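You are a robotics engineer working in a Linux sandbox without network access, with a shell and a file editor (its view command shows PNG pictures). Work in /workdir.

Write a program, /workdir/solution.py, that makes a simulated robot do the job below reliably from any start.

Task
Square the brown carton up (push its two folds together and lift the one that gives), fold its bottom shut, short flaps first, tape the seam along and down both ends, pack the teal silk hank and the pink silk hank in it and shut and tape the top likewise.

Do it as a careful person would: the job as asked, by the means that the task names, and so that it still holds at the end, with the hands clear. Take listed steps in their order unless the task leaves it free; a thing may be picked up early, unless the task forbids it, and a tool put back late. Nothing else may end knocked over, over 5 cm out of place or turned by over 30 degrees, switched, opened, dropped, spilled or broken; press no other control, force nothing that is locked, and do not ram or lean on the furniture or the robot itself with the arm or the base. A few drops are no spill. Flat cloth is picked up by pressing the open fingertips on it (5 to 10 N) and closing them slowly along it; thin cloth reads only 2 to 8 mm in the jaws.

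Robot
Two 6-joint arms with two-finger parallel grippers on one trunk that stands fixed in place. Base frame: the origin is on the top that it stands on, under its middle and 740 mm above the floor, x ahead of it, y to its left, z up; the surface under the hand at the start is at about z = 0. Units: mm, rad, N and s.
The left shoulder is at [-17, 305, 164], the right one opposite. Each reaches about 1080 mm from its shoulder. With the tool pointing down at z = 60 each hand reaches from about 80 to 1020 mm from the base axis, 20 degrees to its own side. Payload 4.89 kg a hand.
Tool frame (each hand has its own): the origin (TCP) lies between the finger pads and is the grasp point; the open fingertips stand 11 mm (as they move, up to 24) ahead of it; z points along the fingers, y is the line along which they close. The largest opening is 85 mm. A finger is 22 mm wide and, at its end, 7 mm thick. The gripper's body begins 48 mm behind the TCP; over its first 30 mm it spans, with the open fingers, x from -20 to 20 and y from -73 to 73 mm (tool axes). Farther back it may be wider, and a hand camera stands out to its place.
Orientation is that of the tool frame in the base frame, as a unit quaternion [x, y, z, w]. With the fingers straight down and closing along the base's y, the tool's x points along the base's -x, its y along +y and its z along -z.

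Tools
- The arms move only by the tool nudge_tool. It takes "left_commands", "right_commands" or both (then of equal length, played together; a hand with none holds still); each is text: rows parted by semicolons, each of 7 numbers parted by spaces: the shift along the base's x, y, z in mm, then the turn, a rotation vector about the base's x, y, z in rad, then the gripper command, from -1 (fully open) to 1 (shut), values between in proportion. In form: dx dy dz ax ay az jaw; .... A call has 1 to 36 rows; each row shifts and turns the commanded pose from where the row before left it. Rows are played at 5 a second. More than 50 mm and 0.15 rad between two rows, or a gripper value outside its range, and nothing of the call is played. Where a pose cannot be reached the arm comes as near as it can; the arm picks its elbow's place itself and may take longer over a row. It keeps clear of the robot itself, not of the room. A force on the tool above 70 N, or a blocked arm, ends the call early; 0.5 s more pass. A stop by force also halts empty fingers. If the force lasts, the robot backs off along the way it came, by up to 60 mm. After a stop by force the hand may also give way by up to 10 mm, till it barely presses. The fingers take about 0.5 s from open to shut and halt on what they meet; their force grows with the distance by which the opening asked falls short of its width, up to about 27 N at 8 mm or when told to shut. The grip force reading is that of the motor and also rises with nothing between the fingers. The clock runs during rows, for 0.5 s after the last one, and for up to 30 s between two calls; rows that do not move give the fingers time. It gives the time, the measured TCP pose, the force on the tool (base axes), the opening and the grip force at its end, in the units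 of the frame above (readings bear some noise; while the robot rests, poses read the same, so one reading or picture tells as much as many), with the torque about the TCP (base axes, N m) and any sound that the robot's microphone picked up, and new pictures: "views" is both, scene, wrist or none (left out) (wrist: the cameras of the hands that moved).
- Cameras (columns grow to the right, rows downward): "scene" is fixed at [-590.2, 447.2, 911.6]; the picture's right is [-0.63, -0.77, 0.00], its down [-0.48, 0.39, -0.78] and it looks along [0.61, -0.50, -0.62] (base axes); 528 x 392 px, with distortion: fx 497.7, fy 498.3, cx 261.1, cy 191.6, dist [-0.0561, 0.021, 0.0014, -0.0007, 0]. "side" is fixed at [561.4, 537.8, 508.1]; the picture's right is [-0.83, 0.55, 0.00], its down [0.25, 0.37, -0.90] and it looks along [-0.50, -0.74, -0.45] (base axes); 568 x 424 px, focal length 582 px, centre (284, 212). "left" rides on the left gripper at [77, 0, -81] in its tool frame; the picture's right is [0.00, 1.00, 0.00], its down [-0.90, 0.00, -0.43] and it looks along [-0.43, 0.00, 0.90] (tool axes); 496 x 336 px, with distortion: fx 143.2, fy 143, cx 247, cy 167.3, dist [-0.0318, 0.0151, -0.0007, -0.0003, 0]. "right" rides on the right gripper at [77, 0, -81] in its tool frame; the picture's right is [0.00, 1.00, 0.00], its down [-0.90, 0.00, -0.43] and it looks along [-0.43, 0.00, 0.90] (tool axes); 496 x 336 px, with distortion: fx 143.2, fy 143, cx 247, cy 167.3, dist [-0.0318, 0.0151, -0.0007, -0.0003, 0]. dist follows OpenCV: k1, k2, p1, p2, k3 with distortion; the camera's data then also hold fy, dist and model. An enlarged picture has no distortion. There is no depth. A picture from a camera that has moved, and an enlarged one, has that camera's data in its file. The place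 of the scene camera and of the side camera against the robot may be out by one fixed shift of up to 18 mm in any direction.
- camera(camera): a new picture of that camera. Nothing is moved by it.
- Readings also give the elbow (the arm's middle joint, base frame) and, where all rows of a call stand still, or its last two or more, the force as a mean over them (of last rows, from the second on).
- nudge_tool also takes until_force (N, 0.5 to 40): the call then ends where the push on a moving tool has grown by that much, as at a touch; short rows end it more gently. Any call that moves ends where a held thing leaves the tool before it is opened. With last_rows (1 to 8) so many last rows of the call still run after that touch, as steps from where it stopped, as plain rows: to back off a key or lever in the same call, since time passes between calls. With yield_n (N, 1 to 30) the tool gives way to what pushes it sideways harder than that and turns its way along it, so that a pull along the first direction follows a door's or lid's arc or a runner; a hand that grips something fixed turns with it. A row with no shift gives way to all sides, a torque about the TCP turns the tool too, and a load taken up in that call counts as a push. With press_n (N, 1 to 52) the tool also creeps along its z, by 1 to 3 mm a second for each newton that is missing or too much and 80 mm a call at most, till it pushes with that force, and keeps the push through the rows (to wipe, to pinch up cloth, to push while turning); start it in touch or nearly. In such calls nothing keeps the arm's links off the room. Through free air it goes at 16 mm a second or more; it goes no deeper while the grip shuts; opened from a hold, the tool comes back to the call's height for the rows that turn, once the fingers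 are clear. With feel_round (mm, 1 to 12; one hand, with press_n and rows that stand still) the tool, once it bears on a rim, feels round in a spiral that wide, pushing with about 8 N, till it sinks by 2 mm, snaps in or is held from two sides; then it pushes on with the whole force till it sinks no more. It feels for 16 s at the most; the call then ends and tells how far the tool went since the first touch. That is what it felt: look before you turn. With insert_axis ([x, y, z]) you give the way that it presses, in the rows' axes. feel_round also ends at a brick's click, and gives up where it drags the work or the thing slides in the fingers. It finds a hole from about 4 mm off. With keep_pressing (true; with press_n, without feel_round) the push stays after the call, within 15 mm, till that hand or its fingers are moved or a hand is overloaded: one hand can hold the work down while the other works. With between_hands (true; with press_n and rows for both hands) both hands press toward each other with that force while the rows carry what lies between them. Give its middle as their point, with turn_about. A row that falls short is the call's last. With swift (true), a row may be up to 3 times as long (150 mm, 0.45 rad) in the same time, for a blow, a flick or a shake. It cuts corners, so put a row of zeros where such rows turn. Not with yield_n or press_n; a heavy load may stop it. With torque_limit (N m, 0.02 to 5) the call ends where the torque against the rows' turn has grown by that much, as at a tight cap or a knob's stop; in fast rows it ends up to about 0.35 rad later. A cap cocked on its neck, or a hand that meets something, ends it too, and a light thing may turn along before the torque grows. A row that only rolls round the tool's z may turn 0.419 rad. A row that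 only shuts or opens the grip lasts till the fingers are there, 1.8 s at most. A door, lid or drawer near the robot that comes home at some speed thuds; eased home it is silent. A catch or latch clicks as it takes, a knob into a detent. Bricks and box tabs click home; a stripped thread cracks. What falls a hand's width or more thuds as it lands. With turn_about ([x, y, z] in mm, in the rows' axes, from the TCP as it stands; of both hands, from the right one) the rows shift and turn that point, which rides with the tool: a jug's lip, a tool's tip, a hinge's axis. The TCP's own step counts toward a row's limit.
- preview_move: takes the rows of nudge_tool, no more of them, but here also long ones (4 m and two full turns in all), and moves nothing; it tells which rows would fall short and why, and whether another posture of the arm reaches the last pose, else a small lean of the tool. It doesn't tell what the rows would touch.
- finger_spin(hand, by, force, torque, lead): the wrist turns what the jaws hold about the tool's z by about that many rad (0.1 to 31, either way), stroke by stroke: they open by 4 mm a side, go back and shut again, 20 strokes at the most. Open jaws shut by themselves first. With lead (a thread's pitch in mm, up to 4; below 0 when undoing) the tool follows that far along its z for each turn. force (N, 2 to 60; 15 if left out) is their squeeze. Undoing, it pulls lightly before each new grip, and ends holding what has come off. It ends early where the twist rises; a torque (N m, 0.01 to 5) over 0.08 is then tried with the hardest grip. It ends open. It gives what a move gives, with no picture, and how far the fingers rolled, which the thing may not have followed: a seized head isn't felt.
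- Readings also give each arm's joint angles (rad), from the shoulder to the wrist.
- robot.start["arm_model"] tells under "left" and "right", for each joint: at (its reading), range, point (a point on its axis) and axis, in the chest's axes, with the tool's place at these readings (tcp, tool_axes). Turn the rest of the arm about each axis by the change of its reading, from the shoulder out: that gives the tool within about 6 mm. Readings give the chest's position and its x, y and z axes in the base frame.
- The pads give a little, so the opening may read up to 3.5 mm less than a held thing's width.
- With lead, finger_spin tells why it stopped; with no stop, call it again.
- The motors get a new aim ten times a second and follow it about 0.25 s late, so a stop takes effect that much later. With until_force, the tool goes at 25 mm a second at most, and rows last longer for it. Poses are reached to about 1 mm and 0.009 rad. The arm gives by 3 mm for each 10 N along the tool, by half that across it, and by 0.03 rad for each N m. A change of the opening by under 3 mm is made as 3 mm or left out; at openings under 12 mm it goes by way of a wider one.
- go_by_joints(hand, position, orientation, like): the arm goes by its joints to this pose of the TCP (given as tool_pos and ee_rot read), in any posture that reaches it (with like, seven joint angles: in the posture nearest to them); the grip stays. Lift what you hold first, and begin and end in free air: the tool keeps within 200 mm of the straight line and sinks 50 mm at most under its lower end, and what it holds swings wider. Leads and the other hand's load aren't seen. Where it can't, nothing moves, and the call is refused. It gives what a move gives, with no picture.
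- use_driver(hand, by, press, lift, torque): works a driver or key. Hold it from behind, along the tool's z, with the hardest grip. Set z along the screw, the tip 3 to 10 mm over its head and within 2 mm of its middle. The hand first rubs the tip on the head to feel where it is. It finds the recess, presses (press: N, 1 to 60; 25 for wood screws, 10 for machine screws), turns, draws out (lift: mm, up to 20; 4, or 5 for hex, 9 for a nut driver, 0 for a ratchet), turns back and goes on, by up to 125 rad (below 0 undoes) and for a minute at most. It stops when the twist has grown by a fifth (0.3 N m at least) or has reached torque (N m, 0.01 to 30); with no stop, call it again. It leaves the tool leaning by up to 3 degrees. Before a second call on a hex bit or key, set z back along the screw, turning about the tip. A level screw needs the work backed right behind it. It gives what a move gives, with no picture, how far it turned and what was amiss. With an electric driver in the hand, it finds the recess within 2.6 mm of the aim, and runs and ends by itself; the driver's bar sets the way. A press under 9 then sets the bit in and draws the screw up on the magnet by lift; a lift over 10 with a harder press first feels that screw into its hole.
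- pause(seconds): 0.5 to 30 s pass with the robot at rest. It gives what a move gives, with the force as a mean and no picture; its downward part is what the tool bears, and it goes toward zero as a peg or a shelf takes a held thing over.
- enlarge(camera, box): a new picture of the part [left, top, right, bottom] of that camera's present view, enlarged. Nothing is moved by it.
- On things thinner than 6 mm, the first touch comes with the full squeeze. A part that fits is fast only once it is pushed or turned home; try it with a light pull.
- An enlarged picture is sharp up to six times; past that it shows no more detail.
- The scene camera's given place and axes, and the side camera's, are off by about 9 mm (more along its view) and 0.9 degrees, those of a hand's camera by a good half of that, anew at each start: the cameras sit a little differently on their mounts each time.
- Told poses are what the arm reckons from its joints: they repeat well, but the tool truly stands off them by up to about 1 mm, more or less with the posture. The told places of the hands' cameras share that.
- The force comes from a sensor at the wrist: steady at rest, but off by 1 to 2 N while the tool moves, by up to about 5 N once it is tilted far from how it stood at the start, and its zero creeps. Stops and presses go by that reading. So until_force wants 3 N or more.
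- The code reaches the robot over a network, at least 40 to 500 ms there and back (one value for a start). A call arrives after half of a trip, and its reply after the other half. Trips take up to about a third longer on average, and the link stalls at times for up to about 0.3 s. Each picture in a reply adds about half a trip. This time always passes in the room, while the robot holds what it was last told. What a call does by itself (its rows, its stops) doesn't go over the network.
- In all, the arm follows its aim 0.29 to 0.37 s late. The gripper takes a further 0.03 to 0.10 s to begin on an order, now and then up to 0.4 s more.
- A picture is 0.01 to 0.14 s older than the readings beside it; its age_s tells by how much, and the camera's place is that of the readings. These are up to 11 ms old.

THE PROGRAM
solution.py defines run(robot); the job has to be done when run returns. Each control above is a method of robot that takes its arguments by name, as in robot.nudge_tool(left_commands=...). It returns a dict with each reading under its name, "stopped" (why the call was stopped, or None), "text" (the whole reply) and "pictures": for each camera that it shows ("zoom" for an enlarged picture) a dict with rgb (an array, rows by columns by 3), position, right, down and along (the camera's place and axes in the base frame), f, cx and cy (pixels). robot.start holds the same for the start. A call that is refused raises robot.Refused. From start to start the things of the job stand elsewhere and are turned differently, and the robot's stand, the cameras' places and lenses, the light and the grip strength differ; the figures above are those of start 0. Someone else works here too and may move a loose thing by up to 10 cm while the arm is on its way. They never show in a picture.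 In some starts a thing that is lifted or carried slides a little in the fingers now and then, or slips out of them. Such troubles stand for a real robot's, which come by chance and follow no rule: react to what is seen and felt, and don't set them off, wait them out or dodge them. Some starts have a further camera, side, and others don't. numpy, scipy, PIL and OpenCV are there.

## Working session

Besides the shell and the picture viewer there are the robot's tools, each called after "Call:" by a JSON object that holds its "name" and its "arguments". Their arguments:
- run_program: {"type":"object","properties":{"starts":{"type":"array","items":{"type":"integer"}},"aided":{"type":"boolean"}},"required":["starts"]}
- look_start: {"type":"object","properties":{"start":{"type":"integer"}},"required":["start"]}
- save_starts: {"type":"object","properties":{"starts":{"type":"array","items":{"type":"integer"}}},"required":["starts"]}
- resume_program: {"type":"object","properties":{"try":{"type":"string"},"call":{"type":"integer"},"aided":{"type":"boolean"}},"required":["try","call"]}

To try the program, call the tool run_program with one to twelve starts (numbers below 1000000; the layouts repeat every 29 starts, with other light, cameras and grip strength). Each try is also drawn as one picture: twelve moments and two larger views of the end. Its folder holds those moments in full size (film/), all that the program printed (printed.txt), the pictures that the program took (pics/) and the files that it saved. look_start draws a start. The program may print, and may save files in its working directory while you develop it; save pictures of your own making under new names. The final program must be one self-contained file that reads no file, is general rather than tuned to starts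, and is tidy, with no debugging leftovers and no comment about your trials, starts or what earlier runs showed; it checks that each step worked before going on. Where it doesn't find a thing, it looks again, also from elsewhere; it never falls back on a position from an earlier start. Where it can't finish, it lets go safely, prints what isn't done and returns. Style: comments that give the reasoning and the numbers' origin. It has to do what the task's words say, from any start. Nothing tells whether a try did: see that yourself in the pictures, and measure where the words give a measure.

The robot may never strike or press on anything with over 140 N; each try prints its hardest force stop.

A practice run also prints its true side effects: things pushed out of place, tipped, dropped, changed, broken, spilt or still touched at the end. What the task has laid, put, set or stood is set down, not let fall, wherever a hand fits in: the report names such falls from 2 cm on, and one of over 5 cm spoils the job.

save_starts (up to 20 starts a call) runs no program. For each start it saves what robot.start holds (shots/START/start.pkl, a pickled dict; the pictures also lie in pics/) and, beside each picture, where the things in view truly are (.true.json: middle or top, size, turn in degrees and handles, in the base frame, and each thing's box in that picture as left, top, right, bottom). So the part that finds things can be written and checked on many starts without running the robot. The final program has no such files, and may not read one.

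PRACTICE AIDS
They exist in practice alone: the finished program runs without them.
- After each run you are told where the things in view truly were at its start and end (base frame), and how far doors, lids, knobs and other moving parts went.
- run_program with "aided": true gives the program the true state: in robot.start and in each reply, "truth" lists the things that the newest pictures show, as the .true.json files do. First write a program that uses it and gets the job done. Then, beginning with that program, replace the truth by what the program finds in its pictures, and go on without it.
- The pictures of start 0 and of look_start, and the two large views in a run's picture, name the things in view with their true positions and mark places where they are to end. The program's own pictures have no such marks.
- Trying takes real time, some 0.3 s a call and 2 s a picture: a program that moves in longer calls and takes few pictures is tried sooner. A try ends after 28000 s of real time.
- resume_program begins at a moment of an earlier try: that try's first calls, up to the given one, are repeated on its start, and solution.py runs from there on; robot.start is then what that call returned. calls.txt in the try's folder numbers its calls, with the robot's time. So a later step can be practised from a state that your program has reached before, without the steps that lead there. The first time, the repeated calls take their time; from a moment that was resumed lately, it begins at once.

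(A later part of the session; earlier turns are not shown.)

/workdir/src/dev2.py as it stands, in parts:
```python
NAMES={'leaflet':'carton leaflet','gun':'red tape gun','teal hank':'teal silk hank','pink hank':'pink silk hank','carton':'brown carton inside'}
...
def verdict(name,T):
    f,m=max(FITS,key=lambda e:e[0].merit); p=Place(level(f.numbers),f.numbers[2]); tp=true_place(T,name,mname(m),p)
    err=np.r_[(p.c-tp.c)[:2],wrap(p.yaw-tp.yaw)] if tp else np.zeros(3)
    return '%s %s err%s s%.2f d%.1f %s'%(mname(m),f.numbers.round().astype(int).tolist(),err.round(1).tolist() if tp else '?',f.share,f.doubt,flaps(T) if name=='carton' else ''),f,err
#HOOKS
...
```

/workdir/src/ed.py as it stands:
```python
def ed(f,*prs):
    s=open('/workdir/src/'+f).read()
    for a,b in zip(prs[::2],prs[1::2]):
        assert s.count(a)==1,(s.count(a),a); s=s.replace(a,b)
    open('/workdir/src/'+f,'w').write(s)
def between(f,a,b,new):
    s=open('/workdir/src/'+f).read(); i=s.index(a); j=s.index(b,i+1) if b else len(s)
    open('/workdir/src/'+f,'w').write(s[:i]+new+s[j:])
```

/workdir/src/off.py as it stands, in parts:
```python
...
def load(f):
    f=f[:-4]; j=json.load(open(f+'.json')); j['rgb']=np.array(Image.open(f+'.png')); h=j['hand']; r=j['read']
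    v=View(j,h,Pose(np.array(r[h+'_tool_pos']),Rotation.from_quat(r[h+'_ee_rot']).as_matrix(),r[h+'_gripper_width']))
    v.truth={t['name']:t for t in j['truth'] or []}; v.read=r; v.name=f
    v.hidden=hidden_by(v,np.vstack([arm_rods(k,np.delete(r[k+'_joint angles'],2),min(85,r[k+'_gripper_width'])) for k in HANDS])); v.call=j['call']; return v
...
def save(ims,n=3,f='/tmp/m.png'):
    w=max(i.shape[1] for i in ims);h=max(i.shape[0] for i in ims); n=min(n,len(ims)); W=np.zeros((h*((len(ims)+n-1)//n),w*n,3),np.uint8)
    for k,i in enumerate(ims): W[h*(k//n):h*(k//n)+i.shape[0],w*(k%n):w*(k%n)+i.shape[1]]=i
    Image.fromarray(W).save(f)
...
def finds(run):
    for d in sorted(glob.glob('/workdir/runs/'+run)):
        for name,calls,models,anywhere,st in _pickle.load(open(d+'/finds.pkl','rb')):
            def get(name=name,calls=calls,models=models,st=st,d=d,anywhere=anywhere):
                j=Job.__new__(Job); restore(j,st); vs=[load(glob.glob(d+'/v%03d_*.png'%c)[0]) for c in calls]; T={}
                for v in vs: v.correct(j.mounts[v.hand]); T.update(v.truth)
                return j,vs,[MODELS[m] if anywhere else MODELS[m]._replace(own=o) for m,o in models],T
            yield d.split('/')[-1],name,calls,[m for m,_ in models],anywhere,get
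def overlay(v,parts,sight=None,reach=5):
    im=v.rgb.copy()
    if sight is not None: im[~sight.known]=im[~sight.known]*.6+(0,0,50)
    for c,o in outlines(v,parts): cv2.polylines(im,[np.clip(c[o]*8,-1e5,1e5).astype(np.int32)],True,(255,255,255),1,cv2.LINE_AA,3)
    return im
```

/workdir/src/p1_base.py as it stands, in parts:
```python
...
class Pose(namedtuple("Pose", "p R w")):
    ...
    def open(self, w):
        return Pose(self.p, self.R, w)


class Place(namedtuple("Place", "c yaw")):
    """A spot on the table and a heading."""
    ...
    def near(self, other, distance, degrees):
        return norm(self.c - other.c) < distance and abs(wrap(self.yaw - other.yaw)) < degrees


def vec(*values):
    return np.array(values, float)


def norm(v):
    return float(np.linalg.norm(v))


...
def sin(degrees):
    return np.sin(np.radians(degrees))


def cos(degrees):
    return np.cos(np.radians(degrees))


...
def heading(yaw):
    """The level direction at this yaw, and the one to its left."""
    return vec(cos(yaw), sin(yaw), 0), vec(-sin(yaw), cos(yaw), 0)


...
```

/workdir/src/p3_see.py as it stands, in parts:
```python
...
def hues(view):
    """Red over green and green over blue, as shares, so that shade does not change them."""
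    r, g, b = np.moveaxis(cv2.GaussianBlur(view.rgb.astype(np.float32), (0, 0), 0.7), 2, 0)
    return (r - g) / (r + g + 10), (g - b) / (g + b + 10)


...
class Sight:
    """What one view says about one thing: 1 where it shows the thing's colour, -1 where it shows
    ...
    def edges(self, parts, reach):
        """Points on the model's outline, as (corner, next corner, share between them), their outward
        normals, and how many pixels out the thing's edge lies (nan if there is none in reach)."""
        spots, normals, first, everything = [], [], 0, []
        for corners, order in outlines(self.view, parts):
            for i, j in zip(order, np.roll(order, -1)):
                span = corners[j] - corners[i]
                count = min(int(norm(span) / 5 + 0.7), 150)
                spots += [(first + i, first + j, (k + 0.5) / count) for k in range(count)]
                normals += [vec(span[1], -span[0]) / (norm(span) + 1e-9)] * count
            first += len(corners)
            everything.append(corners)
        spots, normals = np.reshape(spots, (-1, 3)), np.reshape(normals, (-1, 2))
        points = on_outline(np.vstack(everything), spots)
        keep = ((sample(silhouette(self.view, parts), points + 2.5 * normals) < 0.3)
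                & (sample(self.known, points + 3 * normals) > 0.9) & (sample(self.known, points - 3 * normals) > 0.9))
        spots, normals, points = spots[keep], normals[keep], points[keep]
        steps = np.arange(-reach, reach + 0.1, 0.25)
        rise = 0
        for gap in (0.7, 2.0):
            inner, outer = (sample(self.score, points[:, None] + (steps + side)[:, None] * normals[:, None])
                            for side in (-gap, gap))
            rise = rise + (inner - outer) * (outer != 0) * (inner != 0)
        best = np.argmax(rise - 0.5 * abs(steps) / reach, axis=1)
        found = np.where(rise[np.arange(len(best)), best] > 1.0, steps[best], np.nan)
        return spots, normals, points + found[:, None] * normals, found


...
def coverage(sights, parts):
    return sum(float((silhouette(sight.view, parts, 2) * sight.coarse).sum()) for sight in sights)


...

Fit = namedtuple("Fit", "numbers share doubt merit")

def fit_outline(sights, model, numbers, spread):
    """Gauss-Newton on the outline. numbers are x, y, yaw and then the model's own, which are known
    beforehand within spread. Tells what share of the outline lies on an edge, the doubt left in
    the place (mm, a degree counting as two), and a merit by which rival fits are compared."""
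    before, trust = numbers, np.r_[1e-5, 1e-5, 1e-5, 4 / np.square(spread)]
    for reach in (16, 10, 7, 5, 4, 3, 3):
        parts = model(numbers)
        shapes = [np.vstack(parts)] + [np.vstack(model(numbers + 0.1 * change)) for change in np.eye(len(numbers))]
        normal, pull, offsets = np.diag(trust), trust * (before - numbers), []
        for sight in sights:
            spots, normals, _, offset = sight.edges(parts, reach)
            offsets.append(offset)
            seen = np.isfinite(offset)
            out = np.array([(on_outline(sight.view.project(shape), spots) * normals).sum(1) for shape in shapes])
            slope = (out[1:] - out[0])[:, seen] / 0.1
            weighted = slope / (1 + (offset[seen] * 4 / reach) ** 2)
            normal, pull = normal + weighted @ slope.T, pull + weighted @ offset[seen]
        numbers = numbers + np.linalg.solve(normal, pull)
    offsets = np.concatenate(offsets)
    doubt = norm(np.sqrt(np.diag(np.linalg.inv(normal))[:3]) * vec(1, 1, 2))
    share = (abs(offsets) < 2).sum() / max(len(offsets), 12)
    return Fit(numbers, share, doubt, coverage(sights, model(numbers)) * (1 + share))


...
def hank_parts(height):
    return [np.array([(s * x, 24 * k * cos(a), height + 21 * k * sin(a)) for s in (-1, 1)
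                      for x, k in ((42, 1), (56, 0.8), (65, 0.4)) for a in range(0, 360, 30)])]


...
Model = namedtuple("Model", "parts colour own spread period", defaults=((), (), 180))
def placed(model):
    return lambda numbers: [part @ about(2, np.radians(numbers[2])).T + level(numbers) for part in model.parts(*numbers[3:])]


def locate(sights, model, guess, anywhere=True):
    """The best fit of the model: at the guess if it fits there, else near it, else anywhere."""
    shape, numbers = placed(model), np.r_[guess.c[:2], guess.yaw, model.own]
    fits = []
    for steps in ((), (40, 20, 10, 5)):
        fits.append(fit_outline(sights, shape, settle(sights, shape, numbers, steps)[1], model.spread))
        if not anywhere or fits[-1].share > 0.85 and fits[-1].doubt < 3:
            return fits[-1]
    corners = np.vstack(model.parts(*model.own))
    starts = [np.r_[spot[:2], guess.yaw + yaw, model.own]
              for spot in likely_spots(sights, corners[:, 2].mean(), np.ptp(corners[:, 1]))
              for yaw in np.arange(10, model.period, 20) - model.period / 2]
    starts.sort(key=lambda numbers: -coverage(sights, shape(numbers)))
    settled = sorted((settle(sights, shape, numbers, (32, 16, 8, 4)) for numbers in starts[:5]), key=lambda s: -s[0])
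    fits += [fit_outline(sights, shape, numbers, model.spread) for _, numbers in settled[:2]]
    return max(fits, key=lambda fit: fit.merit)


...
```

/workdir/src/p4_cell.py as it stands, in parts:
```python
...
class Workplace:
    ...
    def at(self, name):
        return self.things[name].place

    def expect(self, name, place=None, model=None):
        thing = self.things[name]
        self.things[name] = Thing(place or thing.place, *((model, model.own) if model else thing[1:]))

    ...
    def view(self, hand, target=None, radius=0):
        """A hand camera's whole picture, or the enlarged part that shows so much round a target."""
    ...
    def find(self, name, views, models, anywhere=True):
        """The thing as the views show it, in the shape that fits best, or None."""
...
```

View /tmp/m.png

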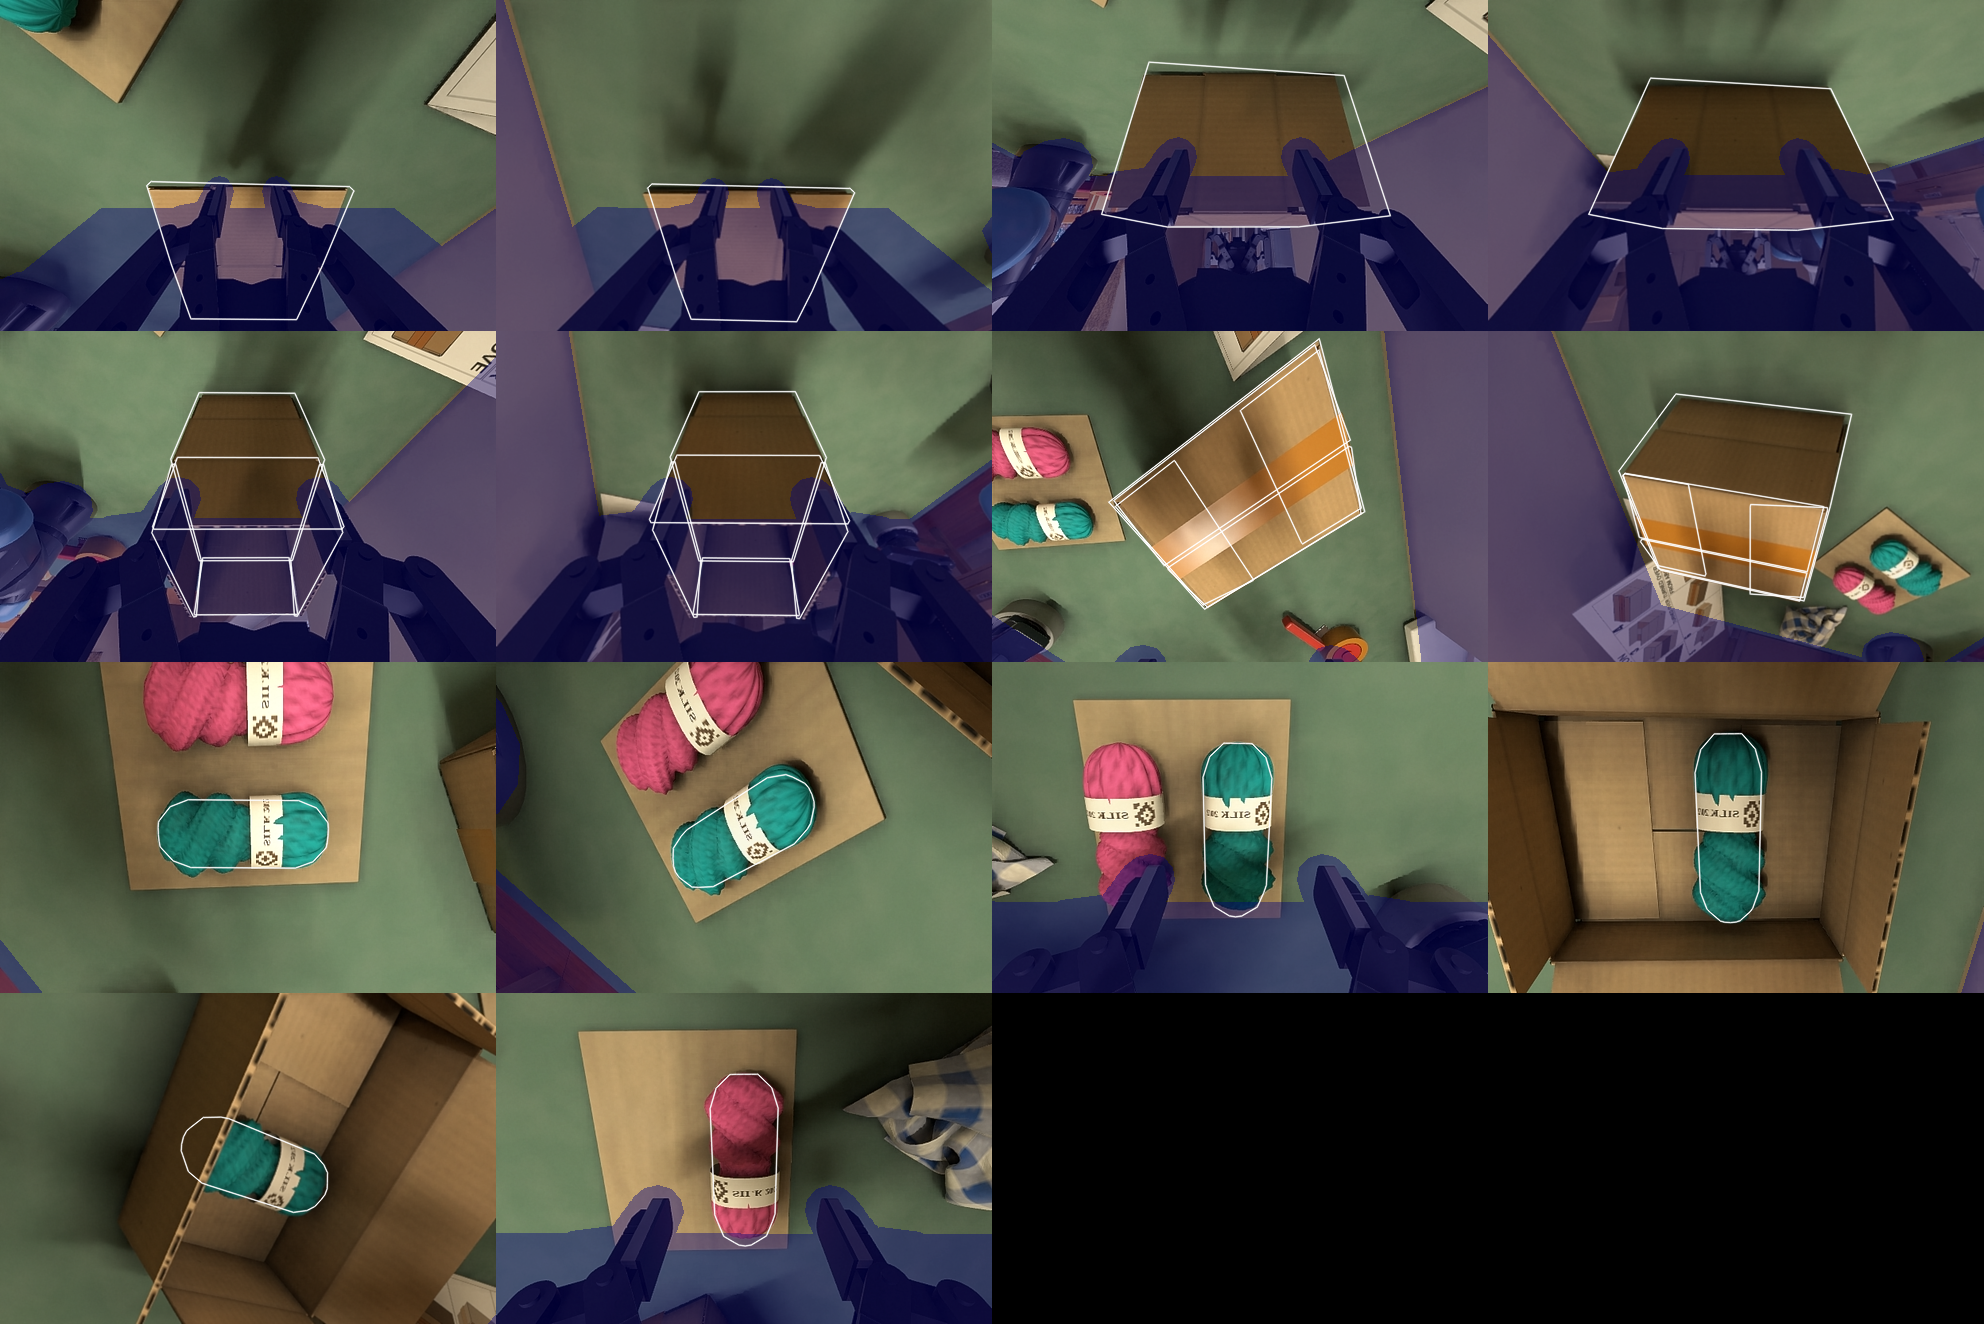

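```bash
cd /workdir/src; cat > /tmp/a.py <<'E'
exec(open('/workdir/src/off.py').read())
def hp(h,a,b,l):
    return [np.array([(s * x*l/65, a * k * cos(t), h + b * k * sin(t)) for s in (-1, 1)
                      for x, k in ((42, 1), (56, 0.8), (65, 0.4)) for t in range(0, 360, 30)])]
n=0
for d,name,calls,ms,anywhere,get in finds('061_start*'):
    if 'hank' in name and len(calls)==4:
        j,vs,models,T=get(); t=T[NAMES[name]]; c=t['centre']
        if c[0]>350: continue
        m=Model(hp,models[0].colour,(c[2],26,23,66),(0.01,9,9,9))
        f=fit_outline([Sight(v,m.colour) for v in vs],placed(m),np.r_[c[:2],t['yaw'],m.own],m.spread)
        print(d,calls,name,t['size'],f.numbers-np.r_[c[:2],t['yaw'],0,0,0,0],round(f.share,2))
E
python3 /tmp/a.py; grep -v '^ *$' ../runs/061_start7/printed.txt | grep -v vivid | cut -c1-150 | sed -n '1,12p;26,44p'
```

```text
061_start11 [229, 231, 233, 235] teal hank [130.0, 48.0, 42.0] [-1.1   0.22  0.29 27.   27.05 25.07 65.44] 0.51
061_start11 [267, 269, 271, 273] teal hank [130.0, 48.0, 42.0] [-1.1   0.25  0.17 27.   27.1  23.94 65.53] 0.5
061_start11 [338, 341, 343, 346] pink hank [130.0, 48.0, 43.0] [-0.77 -0.2   0.42 27.   27.09 23.96 65.5 ] 0.55
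061_start11 [378, 381, 383, 386] pink hank [130.0, 48.0, 43.0] [-0.76 -0.3   0.45 27.   27.   24.78 65.49] 0.53
061_start4 [234, 236, 238, 241] teal hank [130.0, 48.0, 42.0] [-0.25  1.05  0.03 27.   27.5  24.18 65.51] 0.59
061_start4 [273, 275, 277, 280] teal hank [130.0, 48.0, 42.0] [-0.3   0.87  0.   27.   27.59 24.25 65.51] 0.58
061_start4 [345, 347, 349, 351] pink hank [130.0, 48.0, 43.0] [-0.99  0.07 -0.04 27.   27.47 21.14 65.9 ] 0.62
061_start4 [383, 385, 387, 389] pink hank [130.0, 48.0, 43.0] [-0.96  0.2  -0.01 27.   27.48 20.7  65.97] 0.62
061_start7 [229, 231, 233, 235] teal hank [130.0, 48.0, 42.0] [-2.43  0.88  0.33 27.   27.5  22.18 65.37] 0.51
061_start7 [267, 269, 271, 273] teal hank [130.0, 48.0, 42.0] [-1.42  0.2   0.21 27.   27.51 21.27 65.54] 0.57
0:survey#1
1:slide_leaflet#19
  look#36  LEAFLET [620, 328, -90] err[-4.4, 2.4, -0.2] s1.00 d0.6 
2:open_carton#36
  near#71 NONE FLAT [432, -121, -72] err[2.9, 4.4, 0.0] s0.27 d0.6 lw=2
  TROUBLE#71 Trouble('the carton has moved') [('open_carton', 1141), ('square', 1192)]
  near#80 NONE FLAT [432, -121, -72] err[2.8, 4.5, 0.1] s0.28 d0.9 lw=2
  look#93  TUBE [428, -127, -71, 79] err[-1.9, 2.0, 0.6] s0.63 d0.3 lw=80
  near#97 NONE TUBE [431, -121, -76, 83] err[1.1, 7.7, -3.7] s0.45 d0.6 lw=80
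  look#108  BOTTOM.open [436, -117, -72, 91, 5, -3, 3, -2] err[2.6, 4.4, -0.4] s0.95 d0.4 
  near#112 NONE BOTTOM.open [434, -119, -71, 91, 11, 1, 6, 2] err[1.4, 2.3, 0.8] s0.41 d0.7 
  TROUBLE#112 Trouble('the carton has moved') [('open_carton', 1145), ('centre_carton', 1234)]
  look#231 NONE teal hank [202, 212, -8, 31] err[-1.8, -0.3, 2.8] s0.40 d0.6 
  look#235 NONE teal hank [202, 211, -9, 31] err[-2.3, -1.1, 1.7] s0.36 d0.4 
  look#257 NONE teal hank [203, 211, -9, 31] err[-1.3, -1.4, 2.2] s0.34 d0.6 
  near#260 NONE teal hank [200, 212, -12, 36] err[-3.8, 0.2, -0.8] s0.37 d0.8 
  TROUBLE#260 Trouble('the teal hank has moved') [('pack', 1430)]
  look#269 NONE teal hank [203, 210, -9, 32] err[-1.1, -1.5, 2.3] s0.33 d0.6 
  look#273 NONE teal hank [203, 210, -9, 32] err[-1.5, -1.6, 1.6] s0.32 d0.4 
  look#295 NONE teal hank [203, 211, -9, 32] err[-0.9, -1.4, 2.0] s0.31 d0.6 
  near#298 NONE teal hank [200, 212, -12, 36] err[-3.9, 0.3, -0.8] s0.38 d0.8 
  look#309 NONE teal hank [489, 46, 89, 34] err[-0.9, 1.0, -0.9] s0.28 d0.7 
  look#312 NONE teal hank [489, 45, 89, 34] err[-1.0, 0.3, -1.3] s0.30 d0.5 
  look#330 NONE teal hank [487, 44, 89, 32] err[-2.9, -0.7, -1.3] s0.52 d1.4 
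  TROUBLE#330 Trouble('the teal hank is nowhere to be seen') [('pack', 1423)]
  look#338 NONE teal hank [490, 45, 89, 34] err[-0.3, -0.0, -1.0] s0.28 d0.7 
  look#341 NONE teal hank [487, 45, 91, 33] err[-2.6, -0.2, 0.7] s0.32 d0.4 
  look#359 NONE teal hank [487, 44, 89, 32] err[-3.0, -1.1, -1.3] s0.53 d1.4 
  TROUBLE#359 Trouble('the teal hank is nowhere to be seen') [('pack', 1423)]
  look#367 NONE teal hank [489, 45, 89, 34] err[-0.5, 0.1, -1.0] s0.28 d0.7 
  look#370 NONE teal hank [489, 45, 89, 34] err[-0.6, -0.1, -1.3] s0.32 d0.5 
```

```bash
cd /workdir/runs; for s in 4 7; do sed -n '/^5:turn_over/,/^6:/p' 061_start$s/log.txt | cut -c1-190 | tail -22; done
```

```text
#207 411.9 turn_over:1308/tip_over:1335 l[ 1.  -1.   1.9] w70 r[0.9 2.  0.3] w70 
#208 415.9 turn_over:1305 l[-0.7 -0.2  0.7] w85 r[1.5 1.9 0.1] w85 
  look#210  ON_END [462, 5, -1] err[1.1, 0.8, -0.2] s0.73 d0.3 
#211 420.7 turn_over:1310/tip_over:1328 l[-1.5 -1.2  1.5] w70 r[1.7 2.1 1.3] w71 
#212 422.4 turn_over:1310/tip_over:1328 l[-0.5 -1.3  2. ] w70 r[1.7 2.1 1.8] w71 
  near#214  ON_END [463, 6, -2] err[2.4, 2.0, -1.2] s0.59 d0.7 
#215 424.0 turn_over:1310/tip_over:1329 l[-1.4 -0.8  1.5] w70 r[1.7 2.2 1.2] w71 
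#216 425.9 turn_over:1310/tip_over:1330 l[-2.1  8.9  2.2] w70 r[ 2.1 -8.4  0.6] w71 
#217 431.9 turn_over:1310/tip_over:1333 l[0.1 9.  5.4] w70 r[ 1.1 -9.2  1.7] w71 
#218 433.4 turn_over:1310/tip_over:1334 l[ 0.  -1.6  2. ] w70 r[0.8 2.2 0.4] w70 
#219 434.5 turn_over:1310/tip_over:1335 l[ 0.9 -1.9  1.3] w70 r[ 1.   2.5 -0.3] w70 
#220 438.9 turn_over:1305 l[-0.8 -0.2  0.5] w85 r[ 1.6  1.4 -0.3] w83 
  look#222  UPRIGHT [463, 6, 0, 91, 0, 1, -1, 2] err[1.4, 0.7, -0.4] s0.94 d0.4 
#223 443.0 turn_over:1312/spread_long_flaps:1294 l[-0.7 -0.4  0.5] w30 r[0.5 0.3 0.9] w30 
#224 444.1 turn_over:1312/spread_long_flaps:1294 l[-1.  -0.5  0.7] w30 r[0.5 0.2 1.1] w30 
  near#226  UPRIGHT [462, 5, 0, 91, 1, 2, 0, 0] err[0.3, -0.4, -0.2] s0.85 d0.4 
#227 446.1 turn_over:1312/spread_long_flaps:1296 l[-1.  -0.3  1.3] w30 r[0.2 0.3 1. ] w30 
#228 450.6 turn_over:1312/spread_long_flaps:1297 l[ 0.  -5.   4.8] w30 r[0.2 1.3 4.4] w30 
#229 452.3 turn_over:1312/spread_long_flaps:1298 l[-1.  -0.3  0.5] w30 r[-0.7 -1.4  3.2] w30 
#230 455.5 turn_over:1305 l[-0.3  0.5 -0.2] w85 r[ 0.7  1.9 -0.3] w85 
  look#232  TOP.open [463, 38, 0, 90, -31, -34, 0, 1] err[1.5, 0.3, -0.1] s0.95 d0.4 btf=-31 Ftf=-34
6:pack#232
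#202 402.4 turn_over:1305 l[ 0.1  0.5 -0.3] w85 r[-1.  -0.3  0. ] w85 
  look#204  ON_END [464, 8, 0] err[2.7, 3.5, 0.7] s0.65 d0.4 
#205 407.4 turn_over:1310/tip_over:1328 l[0.4 1.3 2.5] w72 r[-0.9  0.7  2.7] w70 
#206 409.3 turn_over:1310/tip_over:1328 l[1.3 1.7 2.5] w72 r[-0.6  0.8  2.3] w70 
  near#208  ON_END [464, 10, -1] err[3.3, 5.3, -0.8] s0.68 d0.7 
#209 410.8 turn_over:1310/tip_over:1329 l[0.2 1.3 2.5] w72 r[0.5 1.2 2.4] w70 
#210 413.3 turn_over:1310/tip_over:1330 l[-0.7 11.3  3.3] w71 r[ 0.7 -8.9  1.1] w71 
#211 418.7 turn_over:1310/tip_over:1333 l[-0.5  6.9  4.9] w71 r[ -0.7 -13.1   5.1] w72 
#212 419.7 turn_over:1310/tip_over:1334 l[-0.2 -2.5  1.9] w69 r[-1.6 -1.3  0. ] w70 row 4 (left hand): LEFTed p
#213 420.8 turn_over:1310/tip_over:1334 l[-0.5 -2.6  1.2] w69 r[-0.9 -1.2  0.3] w70 
#214 421.9 turn_over:1310/tip_over:1335 l[-0.5 -2.3  1.4] w69 r[-0.5 -0.5 -0.3] w70 
#215 426.4 turn_over:1305 l[-0.3  0.3  0.2] w83 r[-1.  -0.6  0.4] w85 
  look#217  UPRIGHT [464, 9, 0, 91, 4, -3, -1, 4] err[2.6, 5.1, 0.5] s0.91 d0.4 
#218 430.5 turn_over:1312/spread_long_flaps:1294 l[-0.4  0.3  0.4] w29 r[-0.4 -0.3  1. ] w29 
#219 431.6 turn_over:1312/spread_long_flaps:1294 l[-0.2  0.9  0.5] w29 r[-0.1  0.3  0.5] w29 
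  near#221  UPRIGHT [462, 5, 0, 91, 6, 3, 0, 5] err[1.3, 1.4, 0.8] s0.55 d0.4 
#222 433.5 turn_over:1312/spread_long_flaps:1296 l[-0.2  0.1  1.6] w29 r[0.  0.3 0.9] w29 
#223 438.0 turn_over:1312/spread_long_flaps:1297 l[ 0.3 -3.2  5.1] w29 r[0.4 1.3 3.8] w30 
#224 439.7 turn_over:1312/spread_long_flaps:1298 l[-0.1  0.5  0. ] w29 r[-0.3 -3.7  4.9] w30 
#225 442.9 turn_over:1305 l[-0.1  0.2 -0.3] w85 r[ 0.1 -0.6  0.6] w85 
  look#227  TOP.open [462, 45, 0, 91, -27, -36, 1, 2] err[-0.4, 3.0, 0.6] s0.85 d0.5 btf=-30 Ftf=-34
6:pack#227
```

```bash
cd /workdir/src; cat > /tmp/e.py <<'E'
from ed import *
ed('p3_see.py','''Fit = namedtuple("Fit", "numbers share doubt merit")''','''Fit = namedtuple("Fit", "numbers share snug doubt merit")''',
'''    beforehand within spread. Tells what share of the outline lies on an edge, the doubt left in
    the place (mm, a degree counting as two), and a merit by which rival fits are compared."""''',
'''    beforehand within spread. Tells what share of the outline lies within 6 mm of an edge and what
    share snugly on one, the doubt left in the place (mm, a degree counting as two), and a merit by
    which rival fits are compared."""''',
'''        normal, pull, offsets = np.diag(trust), trust * (before - numbers), []
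''','''        normal, pull = np.diag(trust), trust * (before - numbers)
''','''            offsets.append(offset)
''','',
'''    offsets = np.concatenate(offsets)
    doubt = norm(np.sqrt(np.diag(np.linalg.inv(normal))[:3]) * vec(1, 1, 2))
    share = (abs(offsets) < 2).sum() / max(len(offsets), 12)
    return Fit(numbers, share, doubt, coverage(sights, model(numbers)) * (1 + share))
''','''    parts = model(numbers)
    offsets = np.concatenate([sight.edges(parts, max(3, 6 * sight.view.focal[0] / norm(parts[0].mean(0) - sight.view.eye)))[2]
                              for sight in sights])
    share, snug = (count.sum() / max(len(offsets), 12) for count in (np.isfinite(offsets), abs(offsets) < 2))
    doubt = norm(np.sqrt(np.diag(np.linalg.inv(normal))[:3]) * vec(1, 1, 2))
    return Fit(numbers, share, snug, doubt, coverage(sights, parts) * (1 + snug))
''',
'spots, normals, _, offset = sight.edges','spots, normals, offset = sight.edges',
'''        found = np.where(rise[np.arange(len(best)), best] > 1.0, steps[best], np.nan)
        return spots, normals, points + found[:, None] * normals, found
''','''        return spots, normals, np.where(rise[np.arange(len(best)), best] > 1.0, steps[best], np.nan)
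''',
'fits[-1].share > 0.85','fits[-1].snug > 0.85',
'24 * k * cos(a), height + 21 * k * sin(a)','27 * k * cos(a), height + 23 * k * sin(a)')
E
PYTHONPATH=. python3 /tmp/e.py; sed -i "s/s%.2f d%.1f %s'%/s%.2f\/%.2f d%.1f %s'%/; s/f.share,f.doubt/f.share,f.snug,f.doubt/" dev2.py
cat > replay.py <<'E'
exec(open('/workdir/src/off.py').read())
from collections import defaultdict
S=defaultdict(list); N=defaultdict(list); rng=np.random.default_rng(0)
for d,name,calls,ms,anywhere,get in finds(sys.argv[1]):
    if len(calls)>2 and calls[0]>10 or len(sys.argv)>2 and sys.argv[2] not in name: continue
    j,vs,models,T=get(); FITS.clear(); t=time.time(); r=j.find(name,vs,models,anywhere); text,f,err=verdict(name,T)
    key=(text.split()[0],anywhere); S[key].append((f.share,f.doubt,abs(err[:2]).max(),abs(err[2]),time.time()-t))
    if r is None or abs(err).max()>6: print(d,calls[-2:],anywhere,'NONE' if r is None else '',text)
    if not anywhere:
        p=j.at(name)
        for k in range(4):
            q=Place(p.c+rng.uniform(30,90)*heading(rng.uniform(0,360))[0],p.yaw+rng.uniform(-5,5)); j.expect(name,q); FITS.clear(); r=j.find(name,vs,models,False)
            N[key].append(bool(r and r.place.near(q,15,6)))
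for k,v in sorted(S.items()): v=np.array(v); print(k,len(v),'share',v[:,0].min().round(2),np.median(v[:,0]).round(2),'max doubt,err,yaw,time',v[:,1:].max(0),'missed moves',sum(N[k]),len(N[k]))
E
time python3 replay.py '061_start*'
```

```text
061_start2 [33, 35] True NONE LEAFLET [624, 320, -90] err[-2.3, -5.0, 0.5] s1.00/1.00 d316.2 
061_start2 [308, 309] True NONE GUN [386, 188, -178] err[-254.1, 299.4, -100.0] s0.32/0.32 d3.1 
061_start2 [334, 335] True NONE GUN [653, -106, -77] err[13.0, 5.4, 0.7] s0.40/0.25 d0.6 
061_start2 [360, 361] True NONE GUN [652, -106, -78] err[12.8, 5.2, 0.4] s0.41/0.27 d0.6 
061_start2 [386, 387] True NONE GUN [652, -106, -78] err[12.6, 5.3, 0.3] s0.39/0.24 d0.6 
061_start7 [26] False  LEAFLET [459, -290, -87] err[-0.2, -6.3, -0.1] s0.68/0.67 d0.7 
061_start7 [96, 97] False  TUBE [431, -121, -76, 83] err[1.1, 7.7, -3.7] s0.76/0.51 d0.6 lw=80
061_start7 [195, 196] False  BOTTOM.shut [473, 5, 2, 89, 78, 80, 90, 90] err[7.1, 4.3, 0.0] s0.92/0.60 d0.8 
('BOTTOM.long_in', True) 8 share 0.94 0.98 max doubt,err,yaw,time [0.3  2.39 0.8  1.62] missed moves 0 0
('BOTTOM.open', False) 10 share 0.85 0.94 max doubt,err,yaw,time [0.69 3.61 0.89 0.13] missed moves 0 40
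('BOTTOM.open', True) 10 share 0.93 0.97 max doubt,err,yaw,time [0.44 4.44 0.74 0.65] missed moves 0 0
('BOTTOM.short_in', False) 4 share 0.87 0.91 max doubt,err,yaw,time [0.72 3.37 1.29 0.13] missed moves 0 16
('BOTTOM.short_in', True) 4 share 0.93 0.95 max doubt,err,yaw,time [0.38 4.86 0.58 2.14] missed moves 0 0
('BOTTOM.shut', False) 3 share 0.92 0.98 max doubt,err,yaw,time [0.76 7.1  0.29 0.11] missed moves 0 12
('BOTTOM.shut', True) 13 share 0.91 0.95 max doubt,err,yaw,time [0.29 2.66 0.57 2.22] missed moves 0 0
('FLAT', False) 18 share 0.85 0.96 max doubt,err,yaw,time [1.25 4.75 1.69 0.11] missed moves 2 72
('FLAT', True) 22 share 0.97 1.0 max doubt,err,yaw,time [0.45 1.66 0.82 1.24] missed moves 0 0
('GUN', False) 17 share 0.82 0.89 max doubt,err,yaw,time [0.94 2.87 2.21 0.09] missed moves 0 68
('GUN', True) 28 share 0.32 0.92 max doubt,err,yaw,time [  3.08 299.41  99.95   1.75] missed moves 0 0
('LEAFLET', False) 6 share 0.68 0.82 max doubt,err,yaw,time [0.73 6.33 0.79 0.07] missed moves 0 24
('LEAFLET', True) 16 share 0.84 0.99 max doubt,err,yaw,time [316.23   5.04   0.72   1.14] missed moves 0 0
('ON_END', False) 3 share 0.77 0.87 max doubt,err,yaw,time [0.76 5.35 1.77 0.1 ] missed moves 0 12
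('ON_END', True) 3 share 0.86 0.92 max doubt,err,yaw,time [0.42 3.51 0.69 0.82] missed moves 0 0
('TOP.long_in', False) 1 share 0.94 0.94 max doubt,err,yaw,time [0.45 1.51 0.08 0.12] missed moves 0 4
('TOP.long_in', True) 5 share 0.93 0.97 max doubt,err,yaw,time [0.25 1.86 0.69 1.8 ] missed moves 0 0
('TOP.open', False) 2 share 0.96 0.98 max doubt,err,yaw,time [0.44 0.92 0.4  0.14] missed moves 0 8
('TOP.open', True) 21 share 0.93 0.98 max doubt,err,yaw,time [0.5  2.98 0.88 1.76] missed moves 0 0
('TOP.short_in', False) 2 share 0.89 0.9 max doubt,err,yaw,time [0.64 2.15 0.33 0.12] missed moves 0 8
('TOP.short_in', True) 2 share 0.95 0.97 max doubt,err,yaw,time [0.38 0.77 0.55 1.64] missed moves 0 0
('TOP.shut', False) 2 share 0.99 1.0 max doubt,err,yaw,time [0.41 0.73 0.43 0.08] missed moves 0 8
('TOP.shut', True) 6 share 0.95 0.97 max doubt,err,yaw,time [0.26 2.35 0.87 1.96] missed moves 0 0
('TUBE', False) 4 share 0.74 0.8 max doubt,err,yaw,time [0.8  7.66 4.26 0.1 ] missed moves 0 16
('TUBE', True) 4 share 0.88 0.91 max doubt,err,yaw,time [0.31 2.03 0.57 1.05] missed moves 0 0
('UPRIGHT', False) 3 share 0.92 0.99 max doubt,err,yaw,time [0.51 1.22 1.1  0.13] missed moves 0 12
('UPRIGHT', True) 3 share 0.97 0.98 max doubt,err,yaw,time [0.39 5.06 0.56 0.94] missed moves 0 0
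('pink', False) 4 share 0.79 0.8 max doubt,err,yaw,time [0.67 1.47 1.5  0.07] missed moves 1 16
('pink', True) 16 share 0.66 0.84 max doubt,err,yaw,time [1.35 2.01 1.1  1.37] missed moves 0 0
('teal', False) 6 share 0.78 0.79 max doubt,err,yaw,time [0.75 2.8  0.84 0.07] missed moves 1 24
('teal', True) 25 share 0.63 0.8 max doubt,err,yaw,time [1.43 2.05 1.35 1.34] missed moves 0 0
real	3m41.658s
user	3m26.286s
sys	0m13.565s
```

```bash
cd /workdir/src; cat > /tmp/a.py <<'E'
exec(open('/workdir/src/off.py').read())
ims=[]
for d,name,calls,ms,anywhere,get in finds('061_start[27]'):
    if name=='leaflet' and calls[-1] in (35,36,26) and len(calls)<3:
        j,vs,models,T=get(); FITS.clear(); r=j.find(name,vs,models,anywhere); text,f,err=verdict(name,T); print(d,calls,text)
        m=max(FITS,key=lambda e:e[0].merit)[1]
        for v in vs: ims.append(overlay(v,placed(m)(f.numbers),Sight(v,m.colour))); print(v.eye)
save(ims,3)
E
python3 /tmp/a.py
```

```text
061_start2 [26] LEAFLET [497, -246, -99] err[2.6, -4.0, 0.2] s0.79/0.76 d0.7 
[277.46 196.3  451.46]
061_start2 [33, 35] LEAFLET [624, 320, -90] err[-2.3, -5.0, 0.5] s1.00/1.00 d316.2 
[625.1  328.1  490.66]
[460.26 139.98 430.89]
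061_start7 [26] LEAFLET [459, -290, -87] err[-0.2, -6.3, -0.1] s0.68/0.67 d0.7 
[270.18 199.25 443.66]
061_start7 [33, 36] LEAFLET [620, 328, -90] err[-4.4, 2.4, -0.2] s1.00/1.00 d0.6 
[623.67 326.85 490.74]
[457.7  136.88 426.35]
```

View /tmp/m.png

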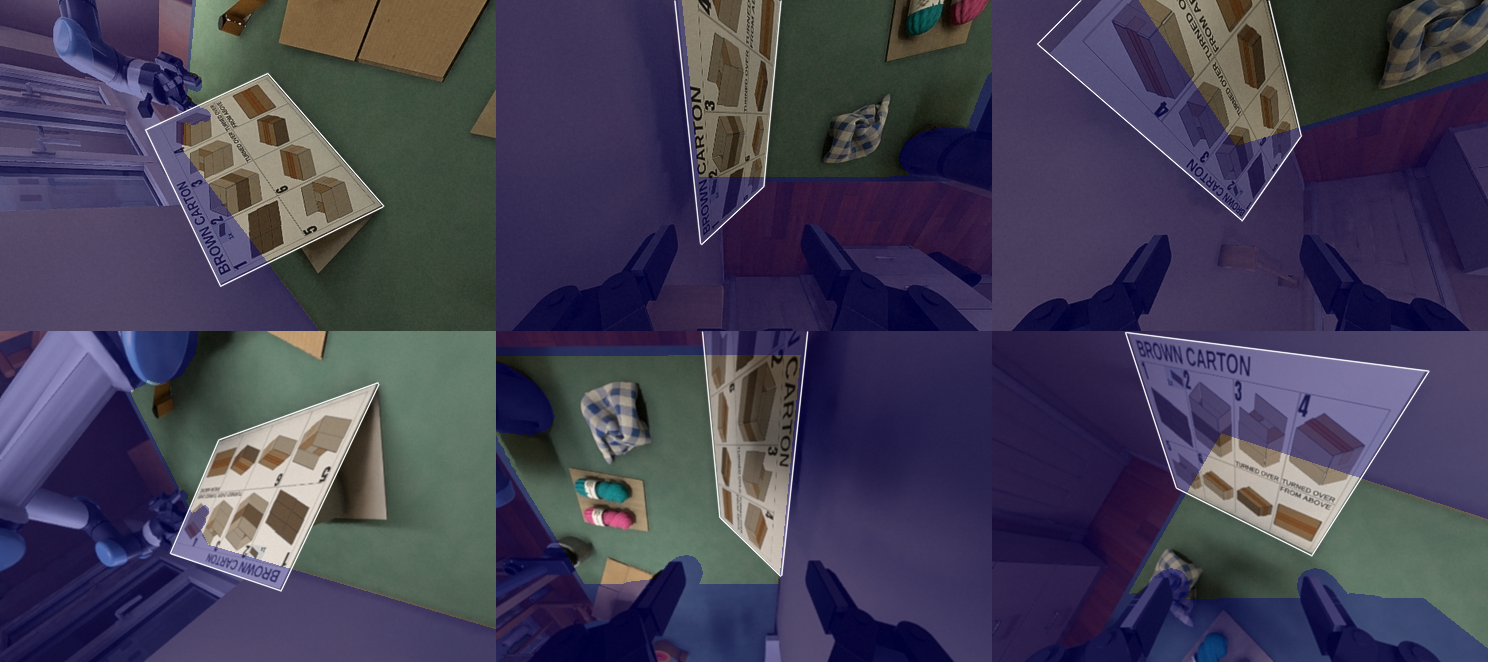

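```bash
cd /workdir/src; cat > /tmp/a.py <<'E'
exec(open('/workdir/src/off.py').read())
ims=[]
for f in ['061_start2/v308_l_gun','061_start2/v309_r_gun','061_start2/v290_r_gun']+[sorted(glob.glob('/workdir/runs/061_start%d/v*gun.png'%s))[1][14:-4] for s in (4,7,11)]:
    v=load('/workdir/runs/'+f+'.png'); r,y=hues(v); m=(r>0.08)
    H=np.histogram2d(y[m],r[m],bins=(83,124),range=((-0.3,0.9),(0,0.8)))[0]; H=cv2.resize((np.log1p(H)*50).clip(0,255).astype(np.uint8),(496,332),interpolation=0)
    H=np.dstack([H]*3)
    for t in np.arange(0,0.8,0.1): cv2.putText(H,'%.1f'%t,(int(t/0.8*496),12),0,0.4,(255,255,0))
    for t in np.arange(-0.2,0.9,0.1): cv2.putText(H,'%.1f'%t,(0,int((t+.3)/1.2*332)),0,0.4,(0,255,255))
    ims+=[v.rgb,H]
save(ims,4)
E
python3 /tmp/a.py
```

```text
(no output)
```

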